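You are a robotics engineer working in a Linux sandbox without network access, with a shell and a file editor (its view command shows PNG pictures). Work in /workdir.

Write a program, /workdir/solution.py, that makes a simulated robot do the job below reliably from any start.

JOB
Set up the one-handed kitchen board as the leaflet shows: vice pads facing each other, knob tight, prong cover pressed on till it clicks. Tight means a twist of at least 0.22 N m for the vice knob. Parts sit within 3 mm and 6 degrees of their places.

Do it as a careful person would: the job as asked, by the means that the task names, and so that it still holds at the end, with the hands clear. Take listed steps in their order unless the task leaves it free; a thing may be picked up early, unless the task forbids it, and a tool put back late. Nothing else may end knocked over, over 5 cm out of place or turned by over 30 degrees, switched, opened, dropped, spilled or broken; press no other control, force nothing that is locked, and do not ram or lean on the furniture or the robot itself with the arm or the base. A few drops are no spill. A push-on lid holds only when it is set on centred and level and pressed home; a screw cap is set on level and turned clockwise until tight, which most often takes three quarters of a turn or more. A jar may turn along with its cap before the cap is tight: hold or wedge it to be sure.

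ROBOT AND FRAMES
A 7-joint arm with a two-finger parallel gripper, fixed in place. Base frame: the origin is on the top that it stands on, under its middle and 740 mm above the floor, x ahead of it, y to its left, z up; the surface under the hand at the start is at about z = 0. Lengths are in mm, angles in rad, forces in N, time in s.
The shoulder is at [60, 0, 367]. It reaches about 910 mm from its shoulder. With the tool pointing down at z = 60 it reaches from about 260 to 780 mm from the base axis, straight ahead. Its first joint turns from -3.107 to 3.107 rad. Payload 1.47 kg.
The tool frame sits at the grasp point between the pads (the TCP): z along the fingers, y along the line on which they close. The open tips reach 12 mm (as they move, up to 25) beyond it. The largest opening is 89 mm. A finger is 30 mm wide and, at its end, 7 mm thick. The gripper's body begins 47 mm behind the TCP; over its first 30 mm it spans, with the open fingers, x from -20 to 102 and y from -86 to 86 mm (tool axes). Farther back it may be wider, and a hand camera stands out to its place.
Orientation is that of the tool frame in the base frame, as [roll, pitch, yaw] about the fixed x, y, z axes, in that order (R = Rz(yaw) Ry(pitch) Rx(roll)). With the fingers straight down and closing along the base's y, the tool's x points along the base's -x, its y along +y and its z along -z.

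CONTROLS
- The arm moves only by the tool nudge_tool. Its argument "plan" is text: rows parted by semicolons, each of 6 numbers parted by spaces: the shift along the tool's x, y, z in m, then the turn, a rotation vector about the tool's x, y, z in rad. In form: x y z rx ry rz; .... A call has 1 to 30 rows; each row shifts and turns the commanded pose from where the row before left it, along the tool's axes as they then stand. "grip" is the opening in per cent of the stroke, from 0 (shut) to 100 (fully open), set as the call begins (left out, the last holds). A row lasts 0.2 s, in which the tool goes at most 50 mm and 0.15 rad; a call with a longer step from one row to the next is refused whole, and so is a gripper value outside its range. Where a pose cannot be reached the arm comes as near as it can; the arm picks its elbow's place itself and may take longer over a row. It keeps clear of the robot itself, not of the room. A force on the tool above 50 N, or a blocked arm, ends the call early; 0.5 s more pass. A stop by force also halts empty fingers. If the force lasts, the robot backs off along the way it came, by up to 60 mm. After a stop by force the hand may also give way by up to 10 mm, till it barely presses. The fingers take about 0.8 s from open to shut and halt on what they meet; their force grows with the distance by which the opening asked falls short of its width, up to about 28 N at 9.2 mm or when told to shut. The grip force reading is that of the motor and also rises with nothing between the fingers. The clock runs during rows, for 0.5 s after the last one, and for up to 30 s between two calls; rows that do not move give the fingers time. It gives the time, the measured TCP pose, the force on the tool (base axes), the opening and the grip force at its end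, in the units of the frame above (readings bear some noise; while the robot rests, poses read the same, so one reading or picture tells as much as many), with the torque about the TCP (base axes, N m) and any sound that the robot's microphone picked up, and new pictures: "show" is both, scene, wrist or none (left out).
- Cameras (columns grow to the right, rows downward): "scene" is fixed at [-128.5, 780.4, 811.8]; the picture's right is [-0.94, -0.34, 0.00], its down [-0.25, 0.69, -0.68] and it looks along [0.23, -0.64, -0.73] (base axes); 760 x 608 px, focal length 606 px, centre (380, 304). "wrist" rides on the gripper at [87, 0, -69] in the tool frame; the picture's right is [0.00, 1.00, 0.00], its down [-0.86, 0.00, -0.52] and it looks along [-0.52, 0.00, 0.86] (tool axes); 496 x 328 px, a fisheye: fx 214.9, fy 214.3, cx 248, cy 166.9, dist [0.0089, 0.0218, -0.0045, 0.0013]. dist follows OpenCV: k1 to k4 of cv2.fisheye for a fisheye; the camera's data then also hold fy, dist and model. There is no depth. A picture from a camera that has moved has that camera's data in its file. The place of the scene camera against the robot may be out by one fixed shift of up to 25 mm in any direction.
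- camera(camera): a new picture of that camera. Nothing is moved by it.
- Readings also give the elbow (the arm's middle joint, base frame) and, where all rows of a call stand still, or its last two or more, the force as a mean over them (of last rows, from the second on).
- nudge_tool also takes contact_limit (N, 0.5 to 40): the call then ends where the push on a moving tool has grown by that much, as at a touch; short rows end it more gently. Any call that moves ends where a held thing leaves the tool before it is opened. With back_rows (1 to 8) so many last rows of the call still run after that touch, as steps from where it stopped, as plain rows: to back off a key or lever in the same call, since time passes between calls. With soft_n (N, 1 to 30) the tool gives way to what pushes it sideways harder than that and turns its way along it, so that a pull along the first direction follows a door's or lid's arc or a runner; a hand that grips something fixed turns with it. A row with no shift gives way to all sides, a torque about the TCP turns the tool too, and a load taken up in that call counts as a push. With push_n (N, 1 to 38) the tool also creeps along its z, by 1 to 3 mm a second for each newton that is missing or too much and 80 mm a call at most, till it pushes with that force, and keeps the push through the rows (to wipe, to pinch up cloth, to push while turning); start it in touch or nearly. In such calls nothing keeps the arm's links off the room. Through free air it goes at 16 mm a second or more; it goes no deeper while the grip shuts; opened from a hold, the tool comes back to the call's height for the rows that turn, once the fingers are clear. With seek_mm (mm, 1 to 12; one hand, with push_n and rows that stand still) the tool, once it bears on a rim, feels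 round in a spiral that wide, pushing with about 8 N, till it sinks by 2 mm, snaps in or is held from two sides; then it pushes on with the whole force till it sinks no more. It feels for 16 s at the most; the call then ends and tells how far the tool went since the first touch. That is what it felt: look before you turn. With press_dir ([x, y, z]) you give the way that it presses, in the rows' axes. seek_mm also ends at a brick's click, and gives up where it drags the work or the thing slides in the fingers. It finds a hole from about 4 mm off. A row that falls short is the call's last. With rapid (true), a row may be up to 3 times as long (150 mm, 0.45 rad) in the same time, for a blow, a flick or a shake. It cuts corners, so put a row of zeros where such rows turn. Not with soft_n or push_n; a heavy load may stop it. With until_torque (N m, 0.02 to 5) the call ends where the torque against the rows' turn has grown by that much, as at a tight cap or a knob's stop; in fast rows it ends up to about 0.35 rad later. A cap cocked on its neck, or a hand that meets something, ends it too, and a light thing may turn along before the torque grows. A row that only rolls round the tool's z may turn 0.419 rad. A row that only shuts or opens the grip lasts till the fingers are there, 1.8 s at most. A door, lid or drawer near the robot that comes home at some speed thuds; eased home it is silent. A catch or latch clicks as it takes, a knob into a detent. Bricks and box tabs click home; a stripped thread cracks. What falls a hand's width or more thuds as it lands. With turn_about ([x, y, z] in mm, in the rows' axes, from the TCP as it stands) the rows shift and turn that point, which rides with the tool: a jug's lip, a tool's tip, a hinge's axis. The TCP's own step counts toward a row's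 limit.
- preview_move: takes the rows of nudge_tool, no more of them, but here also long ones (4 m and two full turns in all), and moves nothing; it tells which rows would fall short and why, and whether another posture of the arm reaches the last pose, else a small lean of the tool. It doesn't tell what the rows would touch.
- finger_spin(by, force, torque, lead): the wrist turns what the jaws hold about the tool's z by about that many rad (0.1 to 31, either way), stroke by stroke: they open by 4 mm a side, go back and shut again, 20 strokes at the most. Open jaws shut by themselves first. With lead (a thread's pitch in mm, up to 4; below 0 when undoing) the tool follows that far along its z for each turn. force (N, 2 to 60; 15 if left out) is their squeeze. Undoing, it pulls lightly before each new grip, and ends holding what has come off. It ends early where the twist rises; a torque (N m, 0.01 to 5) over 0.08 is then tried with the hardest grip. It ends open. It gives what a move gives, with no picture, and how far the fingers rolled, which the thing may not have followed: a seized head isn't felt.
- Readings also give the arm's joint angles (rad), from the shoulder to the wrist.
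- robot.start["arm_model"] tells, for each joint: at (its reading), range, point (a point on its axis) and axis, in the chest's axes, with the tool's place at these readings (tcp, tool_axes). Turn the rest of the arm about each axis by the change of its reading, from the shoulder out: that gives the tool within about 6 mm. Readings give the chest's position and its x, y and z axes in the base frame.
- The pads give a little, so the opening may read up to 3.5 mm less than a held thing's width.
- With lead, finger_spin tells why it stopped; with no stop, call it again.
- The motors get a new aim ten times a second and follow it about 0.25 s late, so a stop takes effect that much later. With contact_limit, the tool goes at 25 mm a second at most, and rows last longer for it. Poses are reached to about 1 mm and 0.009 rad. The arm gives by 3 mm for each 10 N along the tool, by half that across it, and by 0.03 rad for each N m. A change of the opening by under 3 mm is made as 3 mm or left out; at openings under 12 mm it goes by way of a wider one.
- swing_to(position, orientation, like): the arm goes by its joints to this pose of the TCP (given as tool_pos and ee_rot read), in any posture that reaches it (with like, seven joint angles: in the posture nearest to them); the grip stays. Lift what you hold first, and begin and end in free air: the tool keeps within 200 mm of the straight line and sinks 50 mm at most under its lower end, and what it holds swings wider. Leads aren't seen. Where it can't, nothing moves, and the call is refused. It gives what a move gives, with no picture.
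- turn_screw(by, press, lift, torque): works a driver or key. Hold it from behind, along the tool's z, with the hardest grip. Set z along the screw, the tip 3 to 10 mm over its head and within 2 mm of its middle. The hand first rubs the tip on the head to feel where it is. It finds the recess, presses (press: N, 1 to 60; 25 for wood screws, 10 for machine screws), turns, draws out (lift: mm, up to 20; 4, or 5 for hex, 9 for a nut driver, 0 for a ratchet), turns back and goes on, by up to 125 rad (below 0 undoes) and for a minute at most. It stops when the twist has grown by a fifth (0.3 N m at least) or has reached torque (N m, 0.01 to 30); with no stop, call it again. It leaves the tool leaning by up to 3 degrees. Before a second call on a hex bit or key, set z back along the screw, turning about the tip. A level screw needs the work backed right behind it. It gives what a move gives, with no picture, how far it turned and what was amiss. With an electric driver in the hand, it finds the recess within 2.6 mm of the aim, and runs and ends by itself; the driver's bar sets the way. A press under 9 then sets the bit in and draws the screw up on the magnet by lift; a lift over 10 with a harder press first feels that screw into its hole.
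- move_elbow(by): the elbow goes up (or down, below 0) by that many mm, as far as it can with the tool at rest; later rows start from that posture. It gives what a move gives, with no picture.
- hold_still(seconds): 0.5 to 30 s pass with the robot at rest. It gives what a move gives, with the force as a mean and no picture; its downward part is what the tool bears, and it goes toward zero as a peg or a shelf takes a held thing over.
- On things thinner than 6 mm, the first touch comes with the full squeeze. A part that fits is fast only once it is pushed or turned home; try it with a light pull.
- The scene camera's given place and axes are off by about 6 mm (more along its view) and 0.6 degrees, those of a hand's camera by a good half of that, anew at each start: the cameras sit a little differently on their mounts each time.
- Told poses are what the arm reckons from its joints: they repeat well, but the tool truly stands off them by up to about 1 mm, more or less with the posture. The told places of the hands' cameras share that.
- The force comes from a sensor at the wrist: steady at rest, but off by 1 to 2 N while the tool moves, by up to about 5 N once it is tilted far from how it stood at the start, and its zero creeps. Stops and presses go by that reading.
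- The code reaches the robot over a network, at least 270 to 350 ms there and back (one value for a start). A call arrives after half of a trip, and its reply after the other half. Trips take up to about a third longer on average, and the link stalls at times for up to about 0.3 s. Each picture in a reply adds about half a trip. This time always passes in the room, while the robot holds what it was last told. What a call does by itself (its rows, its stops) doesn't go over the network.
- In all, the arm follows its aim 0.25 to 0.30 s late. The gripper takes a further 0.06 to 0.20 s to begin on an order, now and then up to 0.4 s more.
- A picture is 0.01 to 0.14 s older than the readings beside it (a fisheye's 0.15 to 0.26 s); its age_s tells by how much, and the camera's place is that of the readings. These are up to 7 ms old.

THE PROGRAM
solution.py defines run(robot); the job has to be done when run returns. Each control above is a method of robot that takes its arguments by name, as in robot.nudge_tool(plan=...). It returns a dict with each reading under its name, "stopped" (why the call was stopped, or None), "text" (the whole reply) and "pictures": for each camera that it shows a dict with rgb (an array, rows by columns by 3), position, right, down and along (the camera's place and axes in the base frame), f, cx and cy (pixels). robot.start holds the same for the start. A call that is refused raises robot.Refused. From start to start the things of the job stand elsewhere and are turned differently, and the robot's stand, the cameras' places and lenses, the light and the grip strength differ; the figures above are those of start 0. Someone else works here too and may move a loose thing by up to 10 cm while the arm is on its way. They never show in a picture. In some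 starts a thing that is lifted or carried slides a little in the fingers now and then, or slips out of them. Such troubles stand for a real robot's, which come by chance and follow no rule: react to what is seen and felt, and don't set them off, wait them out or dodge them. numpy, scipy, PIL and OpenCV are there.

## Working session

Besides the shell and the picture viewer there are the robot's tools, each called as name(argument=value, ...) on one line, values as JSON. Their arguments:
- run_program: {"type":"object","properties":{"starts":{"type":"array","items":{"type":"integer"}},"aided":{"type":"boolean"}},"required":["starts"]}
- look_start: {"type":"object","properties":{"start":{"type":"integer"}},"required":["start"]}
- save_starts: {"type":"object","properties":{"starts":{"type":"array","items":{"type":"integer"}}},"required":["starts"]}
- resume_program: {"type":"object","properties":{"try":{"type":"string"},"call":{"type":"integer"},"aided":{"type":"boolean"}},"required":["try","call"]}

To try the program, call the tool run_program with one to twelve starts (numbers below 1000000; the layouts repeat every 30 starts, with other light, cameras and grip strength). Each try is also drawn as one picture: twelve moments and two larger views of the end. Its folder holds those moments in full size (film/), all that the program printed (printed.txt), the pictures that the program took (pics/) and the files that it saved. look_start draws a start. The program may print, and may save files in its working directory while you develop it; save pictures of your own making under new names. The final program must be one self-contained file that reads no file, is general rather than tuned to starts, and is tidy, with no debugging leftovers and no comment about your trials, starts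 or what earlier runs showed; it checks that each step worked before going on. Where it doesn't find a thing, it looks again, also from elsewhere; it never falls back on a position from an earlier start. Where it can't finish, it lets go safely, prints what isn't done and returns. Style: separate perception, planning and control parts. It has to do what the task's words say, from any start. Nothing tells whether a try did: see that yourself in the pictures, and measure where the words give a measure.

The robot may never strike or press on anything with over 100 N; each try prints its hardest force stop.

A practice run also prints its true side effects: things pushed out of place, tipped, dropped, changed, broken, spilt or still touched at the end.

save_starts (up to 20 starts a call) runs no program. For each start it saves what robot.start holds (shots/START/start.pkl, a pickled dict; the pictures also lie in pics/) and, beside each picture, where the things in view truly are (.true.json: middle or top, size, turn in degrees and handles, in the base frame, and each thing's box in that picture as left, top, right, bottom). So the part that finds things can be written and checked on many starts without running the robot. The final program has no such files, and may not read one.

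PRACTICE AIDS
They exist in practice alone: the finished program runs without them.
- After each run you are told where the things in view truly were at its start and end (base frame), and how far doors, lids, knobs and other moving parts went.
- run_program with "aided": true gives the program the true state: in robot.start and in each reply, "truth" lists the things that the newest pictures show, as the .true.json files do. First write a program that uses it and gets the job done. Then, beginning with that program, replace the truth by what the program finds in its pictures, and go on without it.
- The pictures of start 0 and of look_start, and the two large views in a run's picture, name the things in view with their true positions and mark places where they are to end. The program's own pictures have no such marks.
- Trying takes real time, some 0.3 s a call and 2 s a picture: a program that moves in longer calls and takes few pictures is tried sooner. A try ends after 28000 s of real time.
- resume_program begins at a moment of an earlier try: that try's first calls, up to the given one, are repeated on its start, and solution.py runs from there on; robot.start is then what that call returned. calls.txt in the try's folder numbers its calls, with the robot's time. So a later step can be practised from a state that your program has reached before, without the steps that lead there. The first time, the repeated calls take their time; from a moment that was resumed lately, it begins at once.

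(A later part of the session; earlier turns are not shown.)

```bash
cd /workdir; cat src/f_motion.py src/g_grasps.py
```

```text
# =============================================================================
# Planning: postures and paths
# =============================================================================

TABLE = box((-2000, 2000), (-2000, 2000), (-200, 0))
# The hand travels above the layer in which things may stand, and goes into it only straight down.
LAYER = box((-2000, 2000), (-2000, 2000), (-200, 60))
HOVER = 84.0
UNKNOWN_ROOM = box((-2000, 2000), (-2000, 2000), (-200, 275))
FOREARM_BALLS = np.array([(0, 0, 0, 90), (-60, 0, 50, 75), (-77, 0, 130, 60), (-77, 0, 210, 55), (-77, 0, 280, 60)])
WRIST_BALLS = np.array([(0, 0, 0, 62), (-76, 0, 0, 52), (-76, 0, 60, 50)])


def arm_clearance(q, obstacles):
    """Least distance of the arm's links from the obstacles and from its own stand."""
    elbow, wrist, _ = link_frames(q)
    centres = np.concatenate([carry(elbow, FOREARM_BALLS[:, :3]), carry(wrist, WRIST_BALLS[:, :3])], -2)
    radii = np.r_[FOREARM_BALLS[:, 3], WRIST_BALLS[:, 3]]
    return (clearance(obstacles + STAND + [TABLE], centres, 140) - radii).min(-1)


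def posture_cost(q, obstacles):
    """Low for an upright arm that is far from its joint limits; infinite for one that cannot be used."""
    cost = np.full(q.shape[:-1], np.inf)
    slack = np.minimum(q - JOINT_LOW, JOINT_HIGH - q)
    usable = (slack.min(-1) > 0.04) & (q[..., 3] > 0.5) & (q[..., 1] < 1.6) & (q[..., 5] > -1.35) & (q[..., 5] < 2.3)
    if usable.any():
        q, slack = q[usable], slack[usable]
        elbow, wrist, _ = link_frames(q)
        gap = arm_clearance(q, obstacles)
        value = (4 * elbow[:, 2, 1] ** 2 + 0.3 * q[:, 2] ** 2 + 0.12 * np.abs(q[:, 4]) ** 3
                 + 12 * (np.maximum(0.35 - slack, 0) ** 2).sum(-1) + 6 * np.maximum(0.85 - q[:, 3], 0) ** 2
                 + (np.maximum(25 - gap, 0) / 25) ** 2)
        cost[usable] = np.where((gap > 0) & (elbow[:, 2, 3] > np.minimum(wrist[:, 2, 3], 450)), value, np.inf)
    return cost


def best_postures(tools, obstacles, near=None, pull=1.0):
    """The cheapest posture and its cost for each tool pose, drawn towards the postures near."""
    last = np.tile(np.linspace(-2.95, 2.95, 40), (len(tools), 1))
    rows = np.arange(len(tools))
    for width in (0.15, 0.03, None):
        q = solve_arm(tools, last)
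        cost = posture_cost(q, obstacles)
        if near is not None:
            cost = cost + pull * np.nan_to_num(((q - np.asarray(near)[..., None, :]) ** 2).sum(-1))
        pick = cost.argmin(1)
        if width is None:
            return q[rows, pick], cost[rows, pick]
        last = last[rows, pick % last.shape[1], None] + np.linspace(-width, width, 7)


def between(a, b, step):
    """Postures from a (left out) to b, no joint moving by more than its step."""
    n = max(1, int(np.ceil((np.abs(b - a) / step).max())))
    return a + np.outer(np.arange(1, n + 1) / n, b - a)


def plan_path(start, goal, cloud, obstacles, margin=22.0):
    """Postures that lead the hand (cloud, in the tool frame) clear of everything, or None."""
    solids = obstacles + STAND + [TABLE]

    def gaps(q):
        tools = tool_pose(q)
        hand = clearance(solids, carry(tools, cloud), margin + 1).min(-1)
        return np.minimum(hand, arm_clearance(q, obstacles) + 10), tools[:, :3, 3]

    end_gaps, ends = gaps(np.array([start, goal]))

    def clear(q):
        gap, places = gaps(q)
        away = np.linalg.norm(places[:, None] - ends, axis=-1)
        return (gap >= np.minimum(margin, (end_gaps - 3 + 0.15 * away).min(-1))).all()

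    rng = np.random.default_rng(0)
    n = 500
    vias = start + np.stack([rng.uniform(0, 0.4, n), rng.uniform(0.6, 1, n)], 1)[..., None] * (goal - start)
    bend = rng.normal(size=(n, 1, 2)) * 0.7 + rng.normal(size=(n, 2, 2)) * 0.5
    bend *= rng.uniform(0.05, 0.8, (n, 1, 1))
    bend[0] = 0
    vias[..., 1] += bend[..., 0]
    vias[..., 3] += bend[..., 1]
    vias[..., 5] -= bend.sum(-1) * np.cos(vias[..., 4])
    routes = np.concatenate([np.tile(start, (n, 1, 1)), vias, np.tile(goal, (n, 1, 1))], 1)
    routes = routes[((vias > JOINT_LOW + 0.03) & (vias < JOINT_HIGH - 0.03)).all((1, 2)) | (np.arange(n) == 0)]
    lengths = np.linalg.norm(np.diff(routes, axis=1)[..., :6], axis=-1).sum(1)
    for route in routes[np.argsort(lengths)]:
        legs = list(zip(route, route[1:]))
        if clear(route[1:3]) and all(clear(between(a, b, 0.05)) for a, b in legs):
            return [goal] if np.ptp(lengths) and np.array_equal(route, routes[0]) else list(route[1:])
    return None


def hover_pose(tool, cloud, obstacles):
    """The pose straight above a tool pose from which the hand can travel."""
    least = max(0.0, HOVER - carry(tool, cloud)[:, 2].min())
    poses = shifted(tool, np.outer(least + np.arange(9) * 10, UP))
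    gaps = clearance(obstacles + STAND, carry(poses, cloud), 14).min(-1)
    return poses[np.argmax(gaps - 0.3 * np.arange(9))]


def roll_range(q, cloud, obstacles):
    """How far the last joint can turn back and forward from a posture with the hand clear."""
    ends = []
    for sign in (-1, 1):
        rolls = sign * np.arange(0, 5.5, 0.1)
        gaps = clearance(obstacles + STAND, carry(tool_pose(q + np.outer(rolls, np.eye(7)[6])), cloud), 12).min(-1)
        free = (gaps >= min(10, gaps[0] - 1)) & (sign * (q[6] + rolls) < 2.6)
        ends.append(rolls[max(np.argmin(np.r_[free, False]) - 1, 0)])
    return ends


def route_over(start, goal, cloud, obstacles):
    """A path by way of a posture high above the table, or None."""
    for share, height in itertools.product((0.5, 0.1, 0.9), (330, 420)):
        middle = start + share * (goal - start)
        bearing = np.arctan2(*(tool_pose(middle)[:2, 3] - SHOULDER[:2])[::-1])
        tools = frame(about(UP, bearing) @ (380, 0, height) + SHOULDER * EX, about(UP, spread(PI, PI / 4)) @ POINTING_DOWN)
        q, cost = best_postures(tools, obstacles, middle, 0.1)
        first = plan_path(start, q[cost.argmin()], cloud, obstacles, 12) if np.isfinite(cost.min()) else None
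        second = plan_path(q[cost.argmin()], goal, cloud, obstacles, 12) if first else None
        if second:
            return first + second
    return None


def survey_postures(radius, height, from_left):
    """Postures on an arc round the robot, the camera looking down and inwards by turns."""
    bearings = np.radians(np.linspace(95, -125, 11))[::1 if from_left else -1]
    axes = about(UP, bearings) @ about(EY, -np.resize([0.55, 0.1], len(bearings))) @ POINTING_DOWN
    eyes = about(UP, bearings) @ (radius, 0, height) + SHOULDER * EX
    q, cost = best_postures(frame(eyes - axes @ CAMERA_IN_TOOL, axes), [UNKNOWN_ROOM])
    return q[np.isfinite(cost)]


def calibration_postures(board, cloud, obstacles):
    """Postures over the board at two heights, with the camera all round the tool's axis."""
    outward = board[:2, 3] - SHOULDER[:2]
    place = SHOULDER[:2] + unit(outward) * max(np.linalg.norm(outward), 250)
    rolls = np.arctan2(*outward[::-1]) + np.array([-2.4, -0.8, 0.8, 2.4, 2.4, 0.8, -0.8, -2.4])
    tools = frame([(*place, z) for z in np.repeat([200, 150], 4)], about(UP, rolls) @ POINTING_DOWN)
    q, cost = best_postures(tools, obstacles)
    return q[np.isfinite(cost) & (clearance(obstacles + STAND, carry(tools, cloud)).min(-1) > 20)]


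def viewpoints(target, distance, count, start, cloud, obstacles, occluders, taken=()):
    """Postures from which the camera sees a point, from sides that differ from each other and from those taken."""
    leans = np.concatenate([[np.zeros(3)]] + [lean * about(UP, spread(PI, PI / 4))[:, 0] for lean in (0.35, 0.7)])
    axes = (rot(leans)[:, None] @ about(UP, spread(PI, PI / 6)) @ POINTING_DOWN).reshape(-1, 3, 3)
    ranges = np.repeat([distance, 1.3 * distance], len(axes))
    axes = np.concatenate([axes, axes])
    sights = axes @ about(EY, -0.5)[:, 2]
    eyes = target - ranges[:, None] * sights
    tools = frame(eyes - axes @ CAMERA_IN_TOOL, axes)
    q, cost = best_postures(tools, obstacles)
    lines = target + 20 * about(UP, spread(PI, PI / 2))[:, 0] - eyes[:, None]
    hidden = first_hit(occluders + STAND, eyes[:, None], unit(lines))[0] < np.linalg.norm(lines, axis=-1) - 25
    cost += 6 * hidden.mean(1) + 3 * (ranges / distance - 1) + 3 * (1 + axes[:, 2, 2])
    usable = np.isfinite(cost)
    gaps = clearance(obstacles + STAND + [LAYER], carry(tools[usable], cloud), 30).min(-1)
    cost[usable] += np.where(gaps > 20, (30 - gaps) / 20, np.inf)
    chosen, taken = [], list(taken)
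    for _ in range(count if np.isfinite(cost).any() else 0):
        alike = sum(4 * np.exp(-((sights - sight) ** 2).sum(1) / 0.3) for sight in taken)
        pick = np.argmin(cost + alike + 0.03 * np.nan_to_num((q - start) ** 2).sum(1))
        chosen.append(q[pick])
        taken.append(sights[pick])
        start = q[pick]
    return chosen


# =============================================================================
# Planning: grasps, and the way of a part to its place
# =============================================================================

PLAY = 9.0
DETOUR = 4.0
POCKET_PLAY = 6.5

# holds: tool poses in the part's frame, all with the same width between the pads.
Grip = namedtuple('Grip', 'width holds costs')
# One hold, with the part's pose and the arm's posture at each of its stations.
Plan = namedtuple('Plan', 'cost width hold poses postures stations')


def holds_around(kind, solid, axis):
    """All the ways in which the pads can close on a solid along one of its axes."""
    closing, width = np.eye(3)[axis], 2 * solid.half[axis]
    half = solid.half * (1 - closing) * ((0.1, 1, 1) if solid.round else 1)
    face = carry(solid.pose, np.stack(np.meshgrid(*(spread(h, 1.5) for h in half)), -1).reshape(-1, 3))
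    centre = kind.centre + closing * (closing @ (solid.pose[:3, 3] - kind.centre))
    holds, costs = [], []
    for sign, angle in itertools.product((1,) if kind.round else (1, -1), np.arange(24) * PI / 12):
        y, z = sign * closing, about(closing, angle) @ np.roll(closing, 1)
        axes = np.stack([np.cross(y, z), y, z], 1)
        local = (face - centre) @ axes
        for aside, depth in itertools.product((0, -7, 7, -18, 18, -32, 32), (8, 10.5, 13, 16.5, 21, 26, 32)):
            strip = local[np.abs(local[:, 0] - aside) < PAD_HALF_WIDTH - 3]
            if len(strip) < 8:
                continue
            front = strip[:, 2].min() + depth
            held = strip[strip[:, 2] < front]
            middle = held.mean(0)
            span = np.linalg.norm(held - middle, axis=1).mean()
            if span > 2:
                holds.append(frame(centre + axes @ (aside, 0, front - tip_depth(width)), axes))
                costs.append((5 + 0.12 * np.linalg.norm(middle)) / span + 4 / depth + 0.04 * abs(middle[0] - aside)
                             + 0.02 * max(front - strip[:, 2].max(), 0))
    holds, costs = np.array(holds), np.array(costs)
    hand = hand_solids(width + 4) + hand_solids(min(width + PLAY, FULL_OPENING))
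    free = clearance(hand, carry(inverse(holds), kind.cloud), 3).min(-1) > 1
    return Grip(width, holds[free], costs[free] + 0.004 * width)


@functools.cache
def grips(kind):
    return [holds_around(kind, kind.solids[index], axis) for index, axis in kind.grips]


def presses(kind):
    """Poses of the shut fingers just over a part's top."""
    leans = np.concatenate([[np.zeros(3)], 0.3 * about(UP, np.arange(4) * PI / 2)[:, 0]])
    turns = about(UP, np.zeros(1) if kind.round else spread(PI, PI / 4) + PI / 8)
    holds, costs = [], []
    for lean, turn, aside in itertools.product(leans, turns, (0,) if kind.round else (0, -18, 18)):
        axes = rot(lean) @ turn @ POINTING_DOWN
        tip = np.array([aside, 0, kind.reach(UP) + 3 + 18 * np.linalg.norm(lean)])
        holds.append(frame(tip - tip_depth(0) * axes[:, 2], axes))
        costs.append(0.03 * abs(aside) + 2 * np.linalg.norm(lean))
    return [Grip(0.0, np.array(holds), np.array(costs))]


@functools.cache
def working_cloud(width):
    """The hand opened round a width, and its finger tips closed on it; also the corners of both."""
    closed = hand_cloud(width)
    cloud = np.concatenate([hand_cloud(min(width + PLAY, FULL_OPENING)), closed[closed[:, 2] > 0]])
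    return cloud, cloud[ConvexHull(cloud).vertices]


def squared(pose, hold):
    """A part's pose in the hand once the pads have centred it and turned it square."""
    pinch = frame(carry(pose @ hold, np.array([(0, 0, 12.0)]))[0])
    return shifted(pinch, -pinch[1, 3] * EY) @ frame(axes=swing_onto(pose[:3, :3] @ hold[:3, 1], EY)) @ inverse(pinch) @ pose


def shoved(board, shift):
    """Where the board goes when its pocket is pushed along its y: it turns about a point beyond its far end."""
    pivot = frame(300 * EX)
    return board @ pivot @ frame(axes=about(UP, shift / (POCKET[0] - pivot[0, 3]))) @ inverse(pivot)


class Station:
    """Poses, each at a cost, in which a part may be taken up or let go."""

    def __init__(self, kind, poses, costs, obstacles, floor, vetoes, lean=1.1):
        self.kind, self.obstacles, self.floor, self.vetoes, self.lean = kind, obstacles, floor, vetoes, lean
        self.poses = (poses[:, None] @ kind.alike).reshape(-1, 4, 4)
        self.costs = np.repeat(np.broadcast_to(costs, len(poses)), len(kind.alike)).astype(float)

    def estimate(self, width, holds):
        """A lower bound on the cost of each hold (rows) at each pose (columns)."""
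        tools = self.poses @ holds[:, None]
        lean = np.arccos(np.clip(-tools[..., 2, 2], -1, 1))
        room = (tools[..., 2, :3] @ working_cloud(width)[1].T).min(-1) + tools[..., 2, 3] - self.floor
        cost = self.costs + 0.9 * lean ** 2 + np.maximum(3 - room, 0) ** 2 / 3
        return np.where((lean < self.lean) & (room > 1.4), cost, np.inf)

    def rate(self, width, holds):
        """The full cost of each hold at each pose, and the postures."""
        cost = self.estimate(width, holds)
        tools, postures = self.poses @ holds[:, None], np.zeros(cost.shape + (7,))
        for veto in self.vetoes:
            cost[(np.abs(offset(tools, veto)) < (4, 4, 2, 0.1, 0.1, 0.1)).all(-1)] = np.inf
        parts = np.broadcast_to(self.poses, tools.shape)
        hand = hand_solids(min(width + PLAY, FULL_OPENING))
        for lift in (0, 20, 45):
            left = np.isfinite(cost)
            raised = shifted(tools[left], lift * UP)
            points = carry(raised, working_cloud(width)[0])
            gap = np.minimum(clearance(self.obstacles, points, 9), clearance(STAND, points, 9)).min(-1)
            own = clearance(hand, carry(inverse(raised) @ parts[left], self.kind.cloud), 2).min(-1)
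            cost[left] += np.where((gap > 1.2) & (own > 0.8), (9 - gap) ** 2 / (50 if lift else 25), np.inf)
            left = np.isfinite(cost)
            if lift == 0 and left.any():
                postures[left], strain = best_postures(tools[left], self.obstacles)
                cost[left] += strain
        left = np.isfinite(cost)
        if left.any():
            cost[left] += best_postures(shifted(tools[left], HOVER * UP), self.obstacles, postures[left], 0.3)[1] / 2
        return cost, postures


def rate_holds(grip, rows, stations):
    """The best of some holds of a grip for all the stations, or None."""
    total, picks, every = grip.costs[rows].copy(), [], np.arange(len(rows))
    for station in stations:
        cost, postures = np.full((len(rows), len(station.poses)), np.inf), np.zeros((len(rows), len(station.poses), 7))
        left = np.isfinite(total)
        if left.any():
            cost[left], postures[left] = station.rate(grip.width, grip.holds[rows[left]])
        best = cost.argmin(1)
        total += cost[every, best]
        picks.append((station.poses[best], postures[every, best]))
    k = total.argmin()
    if np.isfinite(total[k]):
        return Plan(total[k], grip.width, grip.holds[rows[k]], [p[k] for p, _ in picks], [q[k] for _, q in picks], stations)
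    return None


def lower_bounds(grip, stations):
    return grip.costs + sum(station.estimate(grip.width, grip.holds).min(1) for station in stations)


def choose_hold(choice, stations, limit=25.0):
    """The cheapest hold, among a choice of grips, that serves at all the stations; None if there is none."""
    best = None
    batch = max(2, 120 // max(len(station.poses) for station in stations))
    for grip in choice:
        bounds = lower_bounds(grip, stations)
        order = np.argsort(bounds)
        for first in range(0, len(order), batch):
            rows = order[first:first + batch]
            if bounds[rows[0]] + 0.4 >= limit:
                break
            plan = rate_holds(grip, rows, stations)
            if plan is not None and plan.cost < limit:
                best, limit = plan, plan.cost
    return best


class Planner:
    """Chooses holds and stations in the world as it is known."""

    def __init__(self, world):
        self.world, self.vetoes = world, []

    def elbow_room(self, thing):
        return clearance(self.world.solids([thing]) + STAND, thing.middle * (1, 1, 0) + 45 * UP, 100)

    def where_it_lies(self, thing):
        floor = self.world.support(thing.middle) if thing.lowest > 8 else 0.0
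        return Station(thing.kind, thing.pose[None], 0, self.world.solids([thing]), floor, self.vetoes)

    def seat(self, step, thing, board=None):
        """A step's seat. Guards slide home by themselves, so they may be let go a little above it."""
        lifts = np.array([0, 4, 8] if step.kind.colour == 'red' else [0])
        poses = shifted((self.world.board if board is None else board) @ step.seat, np.outer(lifts, UP))
        obstacles = self.world.solids([thing], slab=False) if board is None else self.world.backdrop()
        station = Station(step.kind, poses, (lifts > 0) * 0.5 + 0.08 * lifts, obstacles, BOARD_TOP, self.vetoes, step.lean)
        station.board = self.world.board
        return station

    def free_spots(self, thing, count=2):
        """Places on the table with much room round them and within easy reach."""
        x, y = np.meshgrid(spread(480, 25), spread(230, 25))
        places = carry(self.world.board, np.stack([x.ravel(), y.ravel(), np.full(x.size, -BOARD_TOP)], 1)) * (1, 1, 0)
        room = clearance(self.world.solids([thing]) + STAND, places + 18 * UP, 150)
        merit = room - 0.25 * np.abs(np.linalg.norm(places[:, :2] - SHOULDER[:2], axis=1) - 450)
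        merit[room < thing.kind.radius + 8] = -np.inf
        spots = []
        while len(spots) < count and np.isfinite(merit.max()):
            spots.append(places[merit.argmax()])
            merit[np.linalg.norm(places - spots[-1], axis=1) < 120] = -np.inf
        return np.array(spots).reshape(-1, 3)

    def stopovers(self, thing):
        """For each way that a part can lie, a station on the free table."""
        kind, spots, stations = thing.kind, self.free_spots(thing), []
        for up in kind.rests if len(spots) else ():
            headings = np.zeros(1) if kind.round and abs(up[2]) > 0.99 else spread(PI, PI / 4)
            poses = kind.resting(up, spots[:, None], headings).reshape(-1, 4, 4)
            wobble = 0.02 * (kind.centre @ up + kind.reach(-up))
            stations.append(Station(kind, poses, wobble, self.world.solids([thing]), 0.0, self.vetoes))
        return stations

    def transfer(self, thing, step):
        """The next move of a part: to its seat, or else to a stopover from which the seat is easier to reach."""
        choice, here, seat = grips(thing.kind), self.where_it_lies(thing), self.seat(step, thing)
        best = choose_hold(choice, [here, seat])
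        least = np.inf if best is None else best.cost
        if least < 2 * DETOUR:
            return best, True

        def leg(a, b):
            return min(lower_bounds(grip, [a, b]).min() for grip in choice) + DETOUR

        stops = self.stopovers(thing)
        onward = [choose_hold(choice, [stop, seat]) for stop in stops]
        to_go = [np.inf if plan is None else plan.cost for plan in onward]
        legs = np.array([[leg(a, b) for b in stops] for a in stops])
        for _ in range(2 if stops else 0):
            to_go = np.minimum(to_go, (legs + to_go).min(1))
        direct = True
        for stop, plan, rest in sorted(zip(stops, onward, to_go), key=lambda entry: leg(here, entry[0]) + entry[2]):
            if leg(here, stop) + rest >= least:
                break
            if plan is not None:
                next_pick = stop.rate(plan.width, plan.hold[None])[0].reshape(-1, len(thing.kind.alike)).min(1)
                stop.costs += np.repeat(np.minimum(next_pick - next_pick.min(), 2 * DETOUR), len(thing.kind.alike))
            first = choose_hold(choice, [here, stop])
            if first is not None and first.cost + DETOUR + rest < least:
                best, least, direct = first, first.cost + DETOUR + rest, False
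        return best, direct

    def putting_away(self, thing, grip):
        """Where and how to lay down a part as it is held."""
        plans = [choose_hold([grip], [stop]) for stop in self.stopovers(thing)]
        ranked = [(plan.cost + 0.7 * rank, rank) for rank, plan in enumerate(plans) if plan is not None]
        return plans[min(ranked)[1]] if ranked else None

    def shove(self, steps):
        """How far the pocket has to go away from the robot's stand for the hand to reach all the seats."""
        board, best = self.world.board, (np.inf, 0)
        cramped = [step for step in steps if clearance(STAND, (board @ step.seat)[:3, 3] + 55 * UP) < 45]
        for shift in (0, 12, 22, 28, 34, 40, 46) if cramped else ():
            moved = shoved(board, shift)
            plans = [choose_hold(grips(step.kind), [self.seat(step, None, moved)]) for step in cramped]
            rim = carry(moved, np.array([(x, BOARD_WIDTH / 2, -18) for x in (-170, -85, 0)]))
            squeeze = max(0.0, -clearance(self.world.backdrop(), rim).min())
            cost = max(np.inf if plan is None else plan.cost for plan in plans)
            log('shove', shift, round(cost, 1), round(squeeze))  #D
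            best = min(best, (cost + (shift > 0) + 0.1 * shift + 0.2 * squeeze, shift))
        return best[1]
```

```bash
cd /workdir; cat src/h_arm.py src/i_worker.py
```

```text
# =============================================================================
# Control: the arm
# =============================================================================

class Setback(Exception):
    """A move did not go as planned; the step looks again and starts anew."""


class Arm:
    """The robot's controls in terms of poses in the base frame."""

    STILL = np.zeros(6)
    STIFFNESS = 3.5
    SWING_STEP = np.array([0.9, 0.6, 0.7, 0.6, 0.8, 0.7, 1.6])

    def __init__(self, robot):
        self.robot = robot
        self.take(robot.start)

    def take(self, reply):
        self.reply = reply
        self.pose = frame(reply['tool_pos'], Rotation.from_euler('xyz', reply['ee_rot']).as_matrix())
        self.joints = np.array(reply['joint angles'], float)
        self.force = np.array(reply.get('mean force', reply['ft_force']), float)
        self.moment = np.array(reply['moment'], float)
        self.opening = float(np.clip(reply['grip_width'], 0, FULL_OPENING))

    def said(self, *words):
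        return any(word in self.reply['text'] for word in words)

    @property
    def cut_short(self):
        return bool(self.reply.get('stopped')) or self.said('stopped in', 'out of reach')

    def rows_to(self, target, step, turn=0.12):
        """Rows for a straight move from the present pose."""
        change = offset(target, self.pose)
        n = int(max(1, np.ceil(np.linalg.norm(change[:3]) / step), np.ceil(np.linalg.norm(change[3:]) / turn)))
        axes = nudged(self.pose, np.outer(np.arange(n) / n, change))[:, :3, :3]
        return list(np.hstack([change[:3] @ axes / 1000, change[3:] @ axes]) / n)

    @staticmethod
    def text(rows):
        return ';'.join(' '.join('%.6f' % value for value in row) for row in rows)

    def run(self, rows, **options):
        """Run rows; False where they were cut short."""
        for first in range(0, len(rows), 30):
            self.take(self.robot.nudge_tool(plan=self.text(rows[first:first + 30]), **options))
            if self.cut_short:
                log('   cut:', self.reply['text'][:150].replace('\n', ' '), self.pose[:3, 3], self.force)  #D
                return False
        return True

    def line(self, target, step=20.0, **options):
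        return self.run(self.rows_to(target, step), **options)

    def settle(self, target, tolerance=0.25):
        """Take out what the arm falls short of a pose by."""
        for _ in range(4):
            miss = offset(target, self.pose)
            if np.linalg.norm(miss[:2]) < tolerance and abs(miss[2]) < 2 * tolerance and np.abs(miss[3:]).max() < 0.005:
                return
            if not self.line(target, 5):
                return

    def roll(self, angle, step=0.4, lead=0.0, **options):
        """Turn about the tool's z, advancing by lead for each turn."""
        n = int(np.ceil(abs(angle) / step))
        return self.run([np.array([0, 0, lead / (2000 * PI), 0, 0, 1]) * angle / n for _ in range(n)], **options)

    def preview(self, target):
        change = offset(target, self.pose) @ np.kron(np.eye(2), self.pose[:3, :3])
        return self.robot.preview_move(plan=self.text([change * (1e-3, 1e-3, 1e-3, 1, 1, 1)]))['text']

    def reaches(self, target):
        """Whether a straight move gets to a pose."""
        return 'fall short' not in self.preview(target)

    def could_reach(self, target):
        """Whether any posture holds the tool at a pose."""
        text = self.preview(target)
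        return 'fall short' not in text or 'another posture' in text

    def ease(self, unloaded):
        """Rise until the hand no longer presses down."""
        for _ in range(3):
            load = self.force[2] - unloaded[2]
            if load > 2.5:
                self.line(shifted(self.pose, (load - 1) / self.STIFFNESS * UP))

    def grip(self, opening):
        self.run([self.STILL], grip=float(np.clip(100 * opening / 89, 0, 100)))

    def swing(self, q, splits=2):
        pose = tool_pose(q)
        try:
            self.take(self.robot.swing_to(position=pose[:3, 3].tolist(), like=q.tolist(),
                                          orientation=Rotation.from_matrix(pose[:3, :3]).as_euler('xyz').tolist()))
        except self.robot.Refused:
            log('refused', self.joints, q)  #D
            if splits:
                self.swing((self.joints + q) / 2, splits - 1)
                self.swing(q, splits - 1)
            elif self.reaches(pose):
                self.line(pose)
        if np.linalg.norm(self.pose[:3, 3] - pose[:3, 3]) > 8:
            raise Setback('the arm did not get where it was sent')

    def picture(self):
        self.run([self.STILL], show='wrist')
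        return self.reply['pictures']['wrist']


# =============================================================================
# Control: looking, travelling and handling
# =============================================================================

class Worker:
    """Looks at things, takes them up and lets them go, and keeps the known world up to date."""

    def __init__(self, robot):
        self.arm, self.world = Arm(robot), World()
        self.planner = Planner(self.world)
        self.held, self.width, self.in_hand = None, 0.0, np.eye(4)

    # ---- travelling

    @property
    def cloud(self):
        hand = hand_cloud(round(self.arm.opening))
        return hand if self.held is None else np.concatenate([hand, carry(self.in_hand, self.held.kind.cloud)])

    @property
    def obstacles(self):
        return [UNKNOWN_ROOM] if self.world.board is None else self.world.solids()

    def rise(self):
        hover = hover_pose(self.arm.pose, self.cloud, self.obstacles)
        if hover[2, 3] > self.arm.pose[2, 3] + 4 and carry(self.arm.pose, self.cloud)[:, 2].min() < HOVER + 40:
            self.arm.line(hover, 8)
            self.feel_load()

    def travel(self, q):
        self.rise()
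        for margin in (22, 12):
            path = plan_path(self.arm.joints, q, self.cloud, self.obstacles + [LAYER], margin)
            if path is not None:
                break
        else:
            path = route_over(self.arm.joints, q, self.cloud, self.obstacles + [LAYER])
        if path is None:
            raise Setback('there is no clear path')
        for corner in path:
            for posture in between(self.arm.joints, corner, Arm.SWING_STEP):
                self.arm.swing(posture)
                self.feel_load()

    def fly_over(self, tool, posture):
        """Travel to above a tool pose, in a posture from which the arm can go straight down to it."""
        hover = hover_pose(tool, self.cloud, self.obstacles)
        q, cost = best_postures(hover[None], self.obstacles, posture)
        if np.isfinite(cost[0]):
            self.travel(q[0])
            if self.arm.reaches(tool):
                return
            log('   preview:', self.arm.preview(tool), self.arm.joints, posture)  #D
        self.planner.vetoes.append(tool)
        raise Setback('the arm cannot go down there')

    def descend(self, tool):
        """Go down to a pose through what should be free air."""
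        self.arm.settle(shifted(tool, (self.arm.pose[2, 3] - tool[2, 3]) * UP), 1.5)
        if not self.arm.line(tool, 3.0, contact_limit=8) and self.arm.pose[2, 3] > tool[2, 3] + 2:
            raise Setback('something is in the way')
        self.arm.settle(tool)

    # ---- looking

    def view(self):
        picture = self.arm.picture()
        view = View(picture, self.arm.pose, self.arm.opening, self.world.calibration)
        if self.held is not None:
            view.load = placed(self.held.kind.solids, view.tool @ self.in_hand)
        return view

    def views_from(self, postures):
        views = []
        for q in postures:
            try:
                self.travel(q)
            except Setback:
                log('   view skipped')  #D
                continue
            views.append(self.view())
        return views

    def look_at(self, place, count, distance=190, without=(), views=()):
        """The given views and some more of a place, from other sides."""
        taken = [unit(place - view.eye) for view in views]
        return list(views) + self.views_from(viewpoints(place, distance, count, self.arm.joints, self.cloud, self.obstacles,
                                                        self.world.occluders(without), taken))

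    def follow_board(self, views):
        """Make sure of the board's place; where it is no longer there, search for it from higher up."""
        if self.world.track_board(views, views[-1].load):
            return
        views = self.look_at(self.world.board[:3, 3], 3, 330)
        if not views or not (self.world.track_board(views) or self.world.find_board(views)):
            raise Setback('the board is not in sight')
        self.world.find_leaflet(views)
        raise Setback('the board has moved')

    # ---- taking up and letting go

    def feel_load(self):
        """Notice when the fingers have shut on nothing."""
        if self.held is not None and self.arm.opening < self.width - 5.5:
            log('LOST', self.held.kind.name, self.arm.opening, self.arm.pose[:3, 3])  #D
            self.held = None
            self.world.last_lost = self.arm.pose[:3, 3] * (1, 1, 0)
            raise Setback('the part slipped out')

    def see_load(self, view):
        """Refit the held part's pose in the hand; True where it has slid."""
        self.feel_load()
        pose, quality = self.world.fit_held(self.held.kind, self.in_hand, view)
        change = offset(pose @ frame(self.held.kind.centre), self.in_hand @ frame(self.held.kind.centre))
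        log('   in hand q%.2f' % quality, change)  #D
        if quality < 0.4:
            raise Setback('the part sits badly in the fingers')
        self.in_hand = pose
        return np.linalg.norm(change[:3]) > 2 or np.linalg.norm(change[3:]) > 0.05

    def pick(self, thing, plan, views):
        kind = thing.kind
        self.arm.grip(plan.width + PLAY)
        self.fly_over(thing.pose @ inverse(thing.pose) @ plan.poses[0] @ plan.hold, plan.postures[0])
        hold, view = inverse(thing.pose) @ plan.poses[0] @ plan.hold, self.view()
        fresh = self.world.judge(kind, thing.pose, FLAT * (0.05, 0.05, 1, 1, 1, 0.05), None, [view], [thing])
        log('   pre-grasp q%.2f a%.2f' % (fresh.quality, fresh.agreement), offset(fresh.pose, thing.pose))  #D
        if fresh.belief < 0.6 * thing.belief or np.linalg.norm(fresh.middle - thing.middle) > 2.5:
            raise Setback('the part is no longer where it was')
        thing.pose = self.world.judge(kind, thing.pose, FLAT, None, views + [view], [thing]).pose
        self.descend(thing.pose @ hold)
        before = self.arm.pose
        self.arm.grip(0)
        log('   gripped', self.arm.opening, self.arm.reply['gripper_force'], offset(self.arm.pose, thing.pose @ hold), self.arm.force)  #D
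        if not plan.width - 5 < self.arm.opening < plan.width + 2:
            raise Setback('the fingers did not close on the part')
        self.world.things.remove(thing)
        self.held, self.width, self.in_hand = thing, plan.width, squared(inverse(before) @ thing.pose, hold)
        self.see_load(self.view())
        self.rise()

    def let_go(self):
        thing, self.held = self.held, None
        thing.pose = self.arm.pose @ self.in_hand
        self.world.things.append(thing)
        self.arm.grip(self.width + PLAY)
        self.rise()
        return thing

    def touch_down(self, tool, force, beyond=0.0):
        """Sink slowly towards a pose until the hand presses with a force; gives how far above the pose it ends."""
        unloaded = self.arm.force
        self.arm.line(shifted(tool, -(beyond + force / Arm.STIFFNESS) * UP), 0.9, contact_limit=force)
        above = self.arm.pose[2, 3] - tool[2, 3]
        log('   touch', offset(self.arm.pose, tool), self.arm.force - unloaded, self.arm.said('snap', 'click'))  #D
        self.clicked = self.arm.said('snap', 'click')
        self.arm.ease(unloaded)
        return above

    @property
    def grip(self):
        return Grip(self.width, inverse(self.in_hand)[None], np.zeros(1))

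    def lay_down(self, plan=None):
        """Set the held part on the free table, as planned or else as it is held."""
        for _ in range(3):
            plan = plan or self.planner.putting_away(self.held, self.grip)
            if plan is None:
                break
            self.fly_over(plan.poses[-1] @ inverse(self.in_hand), plan.postures[-1])
            if self.see_load(self.view()):
                plan = None
                continue
            tool = plan.poses[-1] @ inverse(self.in_hand)
            self.descend(shifted(tool, 5 * UP))
            self.touch_down(tool, 3.5, beyond=3)
            self.let_go()
            return
        raise Setback('the part cannot be laid down as it is held')

    def free_hand(self):
        """After a setback: get clear, and set down whatever the hand holds."""
        for plan_it in (True, True, False):
            try:
                if self.held is None and self.arm.pose[2, 3] < HOVER and self.arm.opening < self.width + 3:
                    self.arm.grip(self.arm.opening + PLAY)
                self.rise()
                if self.held is not None and plan_it:
                    self.lay_down()
                elif self.held is not None:
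                    self.drop_gently()
                return
            except Setback as setback:
                log('   free_hand:', setback)  #D
                continue

    def drop_gently(self):
        """Lower a part whose pose in the hand is unsure onto a free spot until it touches, and open."""
        spots = self.planner.free_spots(self.held)
        tools = frame(spots[:, None] + (0, 0, 40), about(UP, spread(PI, PI / 4)) @ POINTING_DOWN).reshape(-1, 4, 4)
        q, cost = best_postures(tools, self.obstacles)
        cost -= 0.1 * clearance(self.obstacles + STAND, carry(tools, hand_cloud(FULL_OPENING))).min(-1, initial=60)
        if len(tools):
            self.fly_over(tools[cost.argmin()], q[cost.argmin()])
        self.arm.line(shifted(self.arm.pose, (tip_depth(self.width) + 3 - self.arm.pose[2, 3]) * UP), 1.5, contact_limit=4)
        self.let_go()
```

```bash
cd /workdir; cat src/j_job.py; wc runs/020_start7/log0.txt
```

```text
# =============================================================================
# Control: the job
# =============================================================================

class Job(Worker):
    """Surveys the table and works through the leaflet's steps."""

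    ATTEMPTS = 9

    def __init__(self, robot):
        super().__init__(robot)
        self.done = {}

    # ---- finding things

    def survey(self):
        """Look all round, find the board, correct the camera on it, and find everything else."""
        arm, world = self.arm, self.world
        arm.line(shifted(arm.pose, max(0, 380 - arm.pose[2, 3]) * UP), 40)
        views = []
        for radius, height in ((480, 520), (380, 560), (560, 500)):
            views += self.views_from(survey_postures(radius, height, arm.pose[1, 3] > 0))
            if views and world.find_board(views):
                break
        else:
            raise Setback('the board was not found')
        world.balance_colours(views)
        world.find_leaflet(views)
        close = self.views_from(calibration_postures(world.board, self.cloud, self.obstacles))
        board, quality = calibrate(world.board, close + nearest_views(views, world.board[:3, 3], 4), [])
        log('calibrated', len(close), quality, board[:3, 3], offset(world.calibration.mount, np.eye(4)))  #D
        world.set_board(board)
        world.detect(views + close)
        if world.missing():
            self.search(world.missing())

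    def search(self, kinds):
        """Look over the table bit by bit, from where a part was last lost outwards, until the kinds are found."""
        world = self.world
        places = list(carry(world.board, np.array([(x, y, -10.0) for x in (-440, -220, 0, 220, 440) for y in (-170, 140)])))
        places = [place for place in places if clearance(STAND, place + 70 * UP) > 0]
        origin = self.arm.pose[:3, 3] if world.last_lost is None else world.last_lost
        places = [origin * (1, 1, 0)] + sorted(places, key=lambda place: np.linalg.norm(place - origin))
        world.last_lost = None
        self.arm.grip(FULL_OPENING)
        for place in places:
            if not set(kinds) & set(world.missing()):
                return
            log('search', place.round(), [k.name for k in world.missing()])  #D
            views = self.look_at(place, 2, 300)
            if views:
                world.review(views)

    def locate(self, kind):
        """A loose part of a kind, freshly measured from close by, and the views of it."""
        world = self.world
        for _ in range(5):
            if not world.loose(kind):
                self.search([kind])
            if not world.loose(kind):
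                break
            thing = max(world.loose(kind), key=self.planner.elbow_room)
            place = thing.middle
            self.arm.grip(FULL_OPENING)
            views = self.look_at(place, 3, without=[thing])
            if not views:
                raise Setback('the %s cannot be seen from close by' % kind.name)
            known = list(world.things)
            world.review(views, thing)
            for found in world.loose(kind):
                if found not in known and np.linalg.norm(found.middle - place) < 30:
                    return found, views
            if not world.loose(kind):
                world.last_lost = place
        raise Setback('the %s was not found' % kind.name)

    # ---- single actions

    def make_room(self):
        """Slide the board out, with the shut fingers in its pocket, where the robot's stand overhangs its holes."""
        world, arm, origin = self.world, self.arm, self.world.board
        for _ in range(3):
            self.follow_board(self.look_at(world.board[:3, 3], 1, 260))
            shift = min(self.planner.shove(STEPS), 44 - np.linalg.norm(world.board[:3, 3] - origin[:3, 3]) * 0.9)
            if shift < 5:
                return
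            arm.grip(0)
            tools = world.board @ frame((*POCKET, tip_depth(0) - 8), about(UP, [0, PI]) @ POINTING_DOWN)
            way = world.board[:3, 1] * (shift + POCKET_PLAY)
            q, cost = best_postures(tools, self.obstacles)
            self.fly_over(tools[cost.argmin()], q[cost.argmin()])
            self.descend(tools[cost.argmin()])
            start = arm.pose
            arm.line(shifted(start, way), 2.0, contact_limit=16)
            log('   shoved', arm.pose[:3, 3] - start[:3, 3], arm.force)  #D
            gone = np.linalg.norm(arm.pose[:3, 3] - start[:3, 3]) - POCKET_PLAY
            arm.line(shifted(arm.pose, -POCKET_PLAY * unit(way)))
            world.set_board(shoved(world.board, gone))
            self.rise()

    def plan(self, thing, step):
        for _ in range(8):
            plan, direct = self.planner.transfer(thing, step)
            if plan is None:
                break
            barred = [pose @ plan.hold for pose in plan.poses if not self.arm.could_reach(pose @ plan.hold)]
            log('plan', direct, show(plan), 'BARRED' if barred else '')  #D
            if not barred:
                return plan, direct
            self.planner.vetoes += barred
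        raise Setback('no way was found to take the %s' % thing.kind.name)

    def line_up(self, step, plan):
        """Bring the held part over its seat; gives its goal in the board's frame."""
        world = self.world
        for _ in range(4):
            if plan is None:
                break
            goal = inverse(plan.stations[-1].board) @ plan.poses[-1]
            tool = plan.poses[-1] @ inverse(self.in_hand)
            self.fly_over(tool, plan.postures[-1])
            view = self.view()
            slid = self.see_load(view)
            self.follow_board([view])
            if not slid and np.linalg.norm((world.board @ goal - plan.poses[-1])[:3, 3]) < 4:
                return goal
            plan = choose_hold([self.grip], [self.planner.seat(step, None)])
        raise Setback('the part cannot be fitted as it is held')

    def insert(self, step, plan):
        """Set the held part into its seat and push it home; a knob is only set onto its stud."""
        world, arm = self.world, self.arm
        goal = self.line_up(step, plan)
        lift = goal[2, 3] - step.seat[2, 3]
        for attempt in range(4):
            self.descend(shifted(world.board @ goal @ inverse(self.in_hand), (step.entry - lift + 5) * UP))
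            view = self.view()
            if self.see_load(view):
                self.rise()
                return self.insert(step, choose_hold([self.grip], [self.planner.seat(step, None)]))
            self.follow_board([view])
            tool = world.board @ goal @ inverse(self.in_hand)
            arm.settle(shifted(tool, (step.entry - lift + 3) * UP), 0.2)
            log('   lined up', offset(arm.pose, tool))  #D
            allowed = step.entry - 1.2 if step.kind is KNOB else 2.5
            above = self.touch_down(tool, step.push, -step.push / Arm.STIFFNESS if lift > 1 else 2)
            if above > allowed and attempt:
                unloaded = arm.force
                arm.run([Arm.STILL] * 4, push_n=min(step.push, 12), seek_mm=3, press_dir=(-arm.pose[2, :3]).tolist())
                above = arm.pose[2, 3] - tool[2, 3]
                log('   seek', above, arm.reply['text'][:200])  #D
                arm.ease(unloaded)
            if above < allowed:
                return None
            arm.line(shifted(arm.pose, (step.entry + 6 - above) * UP), 3)
            self.feel_load()
        raise Setback('the part does not go in')

    def screw_down(self, step):
        """Turn the held knob clockwise, stroke by stroke, until it is tight."""
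        arm, world = self.arm, self.world
        obstacles = world.solids(slab=False)
        floor = (world.board @ step.seat @ inverse(self.in_hand))[2, 3]
        back, forward = roll_range(arm.joints, working_cloud(self.width)[0], obstacles)
        origin, roll, turned = arm.pose, 0.0, 0.0
        log('   rolls', back, forward, arm.joints)  #D
        while turned < 60 and forward - back > 0.5:
            unloaded, start = arm.moment[2], arm.joints[6]
            free = arm.roll(forward - roll, 0.1, THREAD_PITCH, until_torque=TIGHT + 0.1)
            twist = arm.moment[2] - unloaded
            turned += arm.joints[6] - start
            log('   stroke', round(turned, 1), round(twist, 3), arm.force, arm.pose[:3, 3] - origin[:3, 3], round(arm.pose[2, 3] - floor, 1))  #D
            if not free or abs(twist) > TIGHT + 0.06:
                return turned
            arm.grip(self.width + PLAY)
            arm.roll(back - forward)
            depth = min(THREAD_PITCH * turned / (2 * PI), origin[2, 3] - floor)
            roll = back
            arm.settle(origin @ frame((0, 0, depth), about(UP, back)), 0.3)
            arm.grip(0)
        raise Setback('the knob does not get tight')

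    def press_home(self, thing, step):
        """Press on a part's top with the shut fingers."""
        plan = choose_hold(presses(thing.kind), [self.planner.where_it_lies(thing)])
        if plan is None:
            raise Setback('the top of the %s is out of reach' % thing.kind.name)
        tool = plan.poses[0] @ plan.hold
        self.arm.grip(0)
        self.fly_over(tool, plan.postures[0])
        self.descend(tool)
        self.touch_down(tool, step.push + 8, 6 + thing.pose[2, 3] - (self.world.board @ step.seat)[2, 3])
        self.rise()

    def inspect(self, thing, step, views):
        """Whether the views show a part in its seat; the known world takes over what they show."""
        self.follow_board(views)
        seen, miss = self.world.misfit(thing, step, views)
        log('inspect', thing.kind.name, 'q%.2f a%.2f' % (seen.quality, seen.agreement), miss)  #D
        there = seen.belief > 0.9 and np.linalg.norm(miss[:2]) < 2.4
        home = there and miss[2] < 1.5 and np.linalg.norm(miss[3:]) < 0.07
        thing.pose, thing.seat = seen.pose, inverse(self.world.board) @ seen.pose if home else None
        return there, home

    # ---- the steps

    def attempt(self, step):
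        """One go at a step; gives the part if it ends in its seat."""
        thing, views = self.locate(step.kind)
        plan, direct = self.plan(thing, step)
        self.pick(thing, plan, views)
        if not direct:
            self.lay_down(plan)
            return None
        self.insert(step, plan)
        fast = step.kind is not COVER or self.clicked
        if step.kind is KNOB:
            self.screw_down(step)
        self.let_go()
        for last in (False, True):
            there, home = self.inspect(thing, step, self.look_at(thing.middle, 1, without=[thing], views=[self.view()]))
            if home and (fast or last):
                return thing
            if last or not there or step.kind in (KNOB, SLIDING_JAW, HOLDER):
                return None
            self.press_home(thing, step)

    def perform(self, index):
        step = STEPS[index]
        log('==== step', step.kind.name)  #D
        for _ in range(self.ATTEMPTS):
            try:
                thing = self.attempt(step)
            except Setback as setback:
                log('SETBACK', setback)  #D
                self.trouble = str(setback)
                self.free_hand()
                continue
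            if thing is not None:
                self.done[index] = thing
                return

    def work(self):
        self.survey()
        self.make_room()
        for index, step in enumerate(STEPS):
            if index not in self.done and (step.needs is None or any(t.kind is step.needs for t in self.done.values())):
                self.perform(index)

    def finish(self):
        self.free_hand()
        self.arm.line(shifted(self.arm.pose, max(0, 220 - self.arm.pose[2, 3]) * UP))
        undone = [step.kind.name for index, step in enumerate(STEPS) if index not in self.done]
        print('Not done: %s.' % ', '.join(undone) if undone else 'The board is set up.')


def run(robot):
    job = Job(robot)
    watch(job)  #D
    try:
        job.work()
    except (Setback, robot.Refused) as trouble:
        print('Stopped: %s.' % trouble)
    job.finish()
  767 12137 70370 runs/020_start7/log0.txt
```

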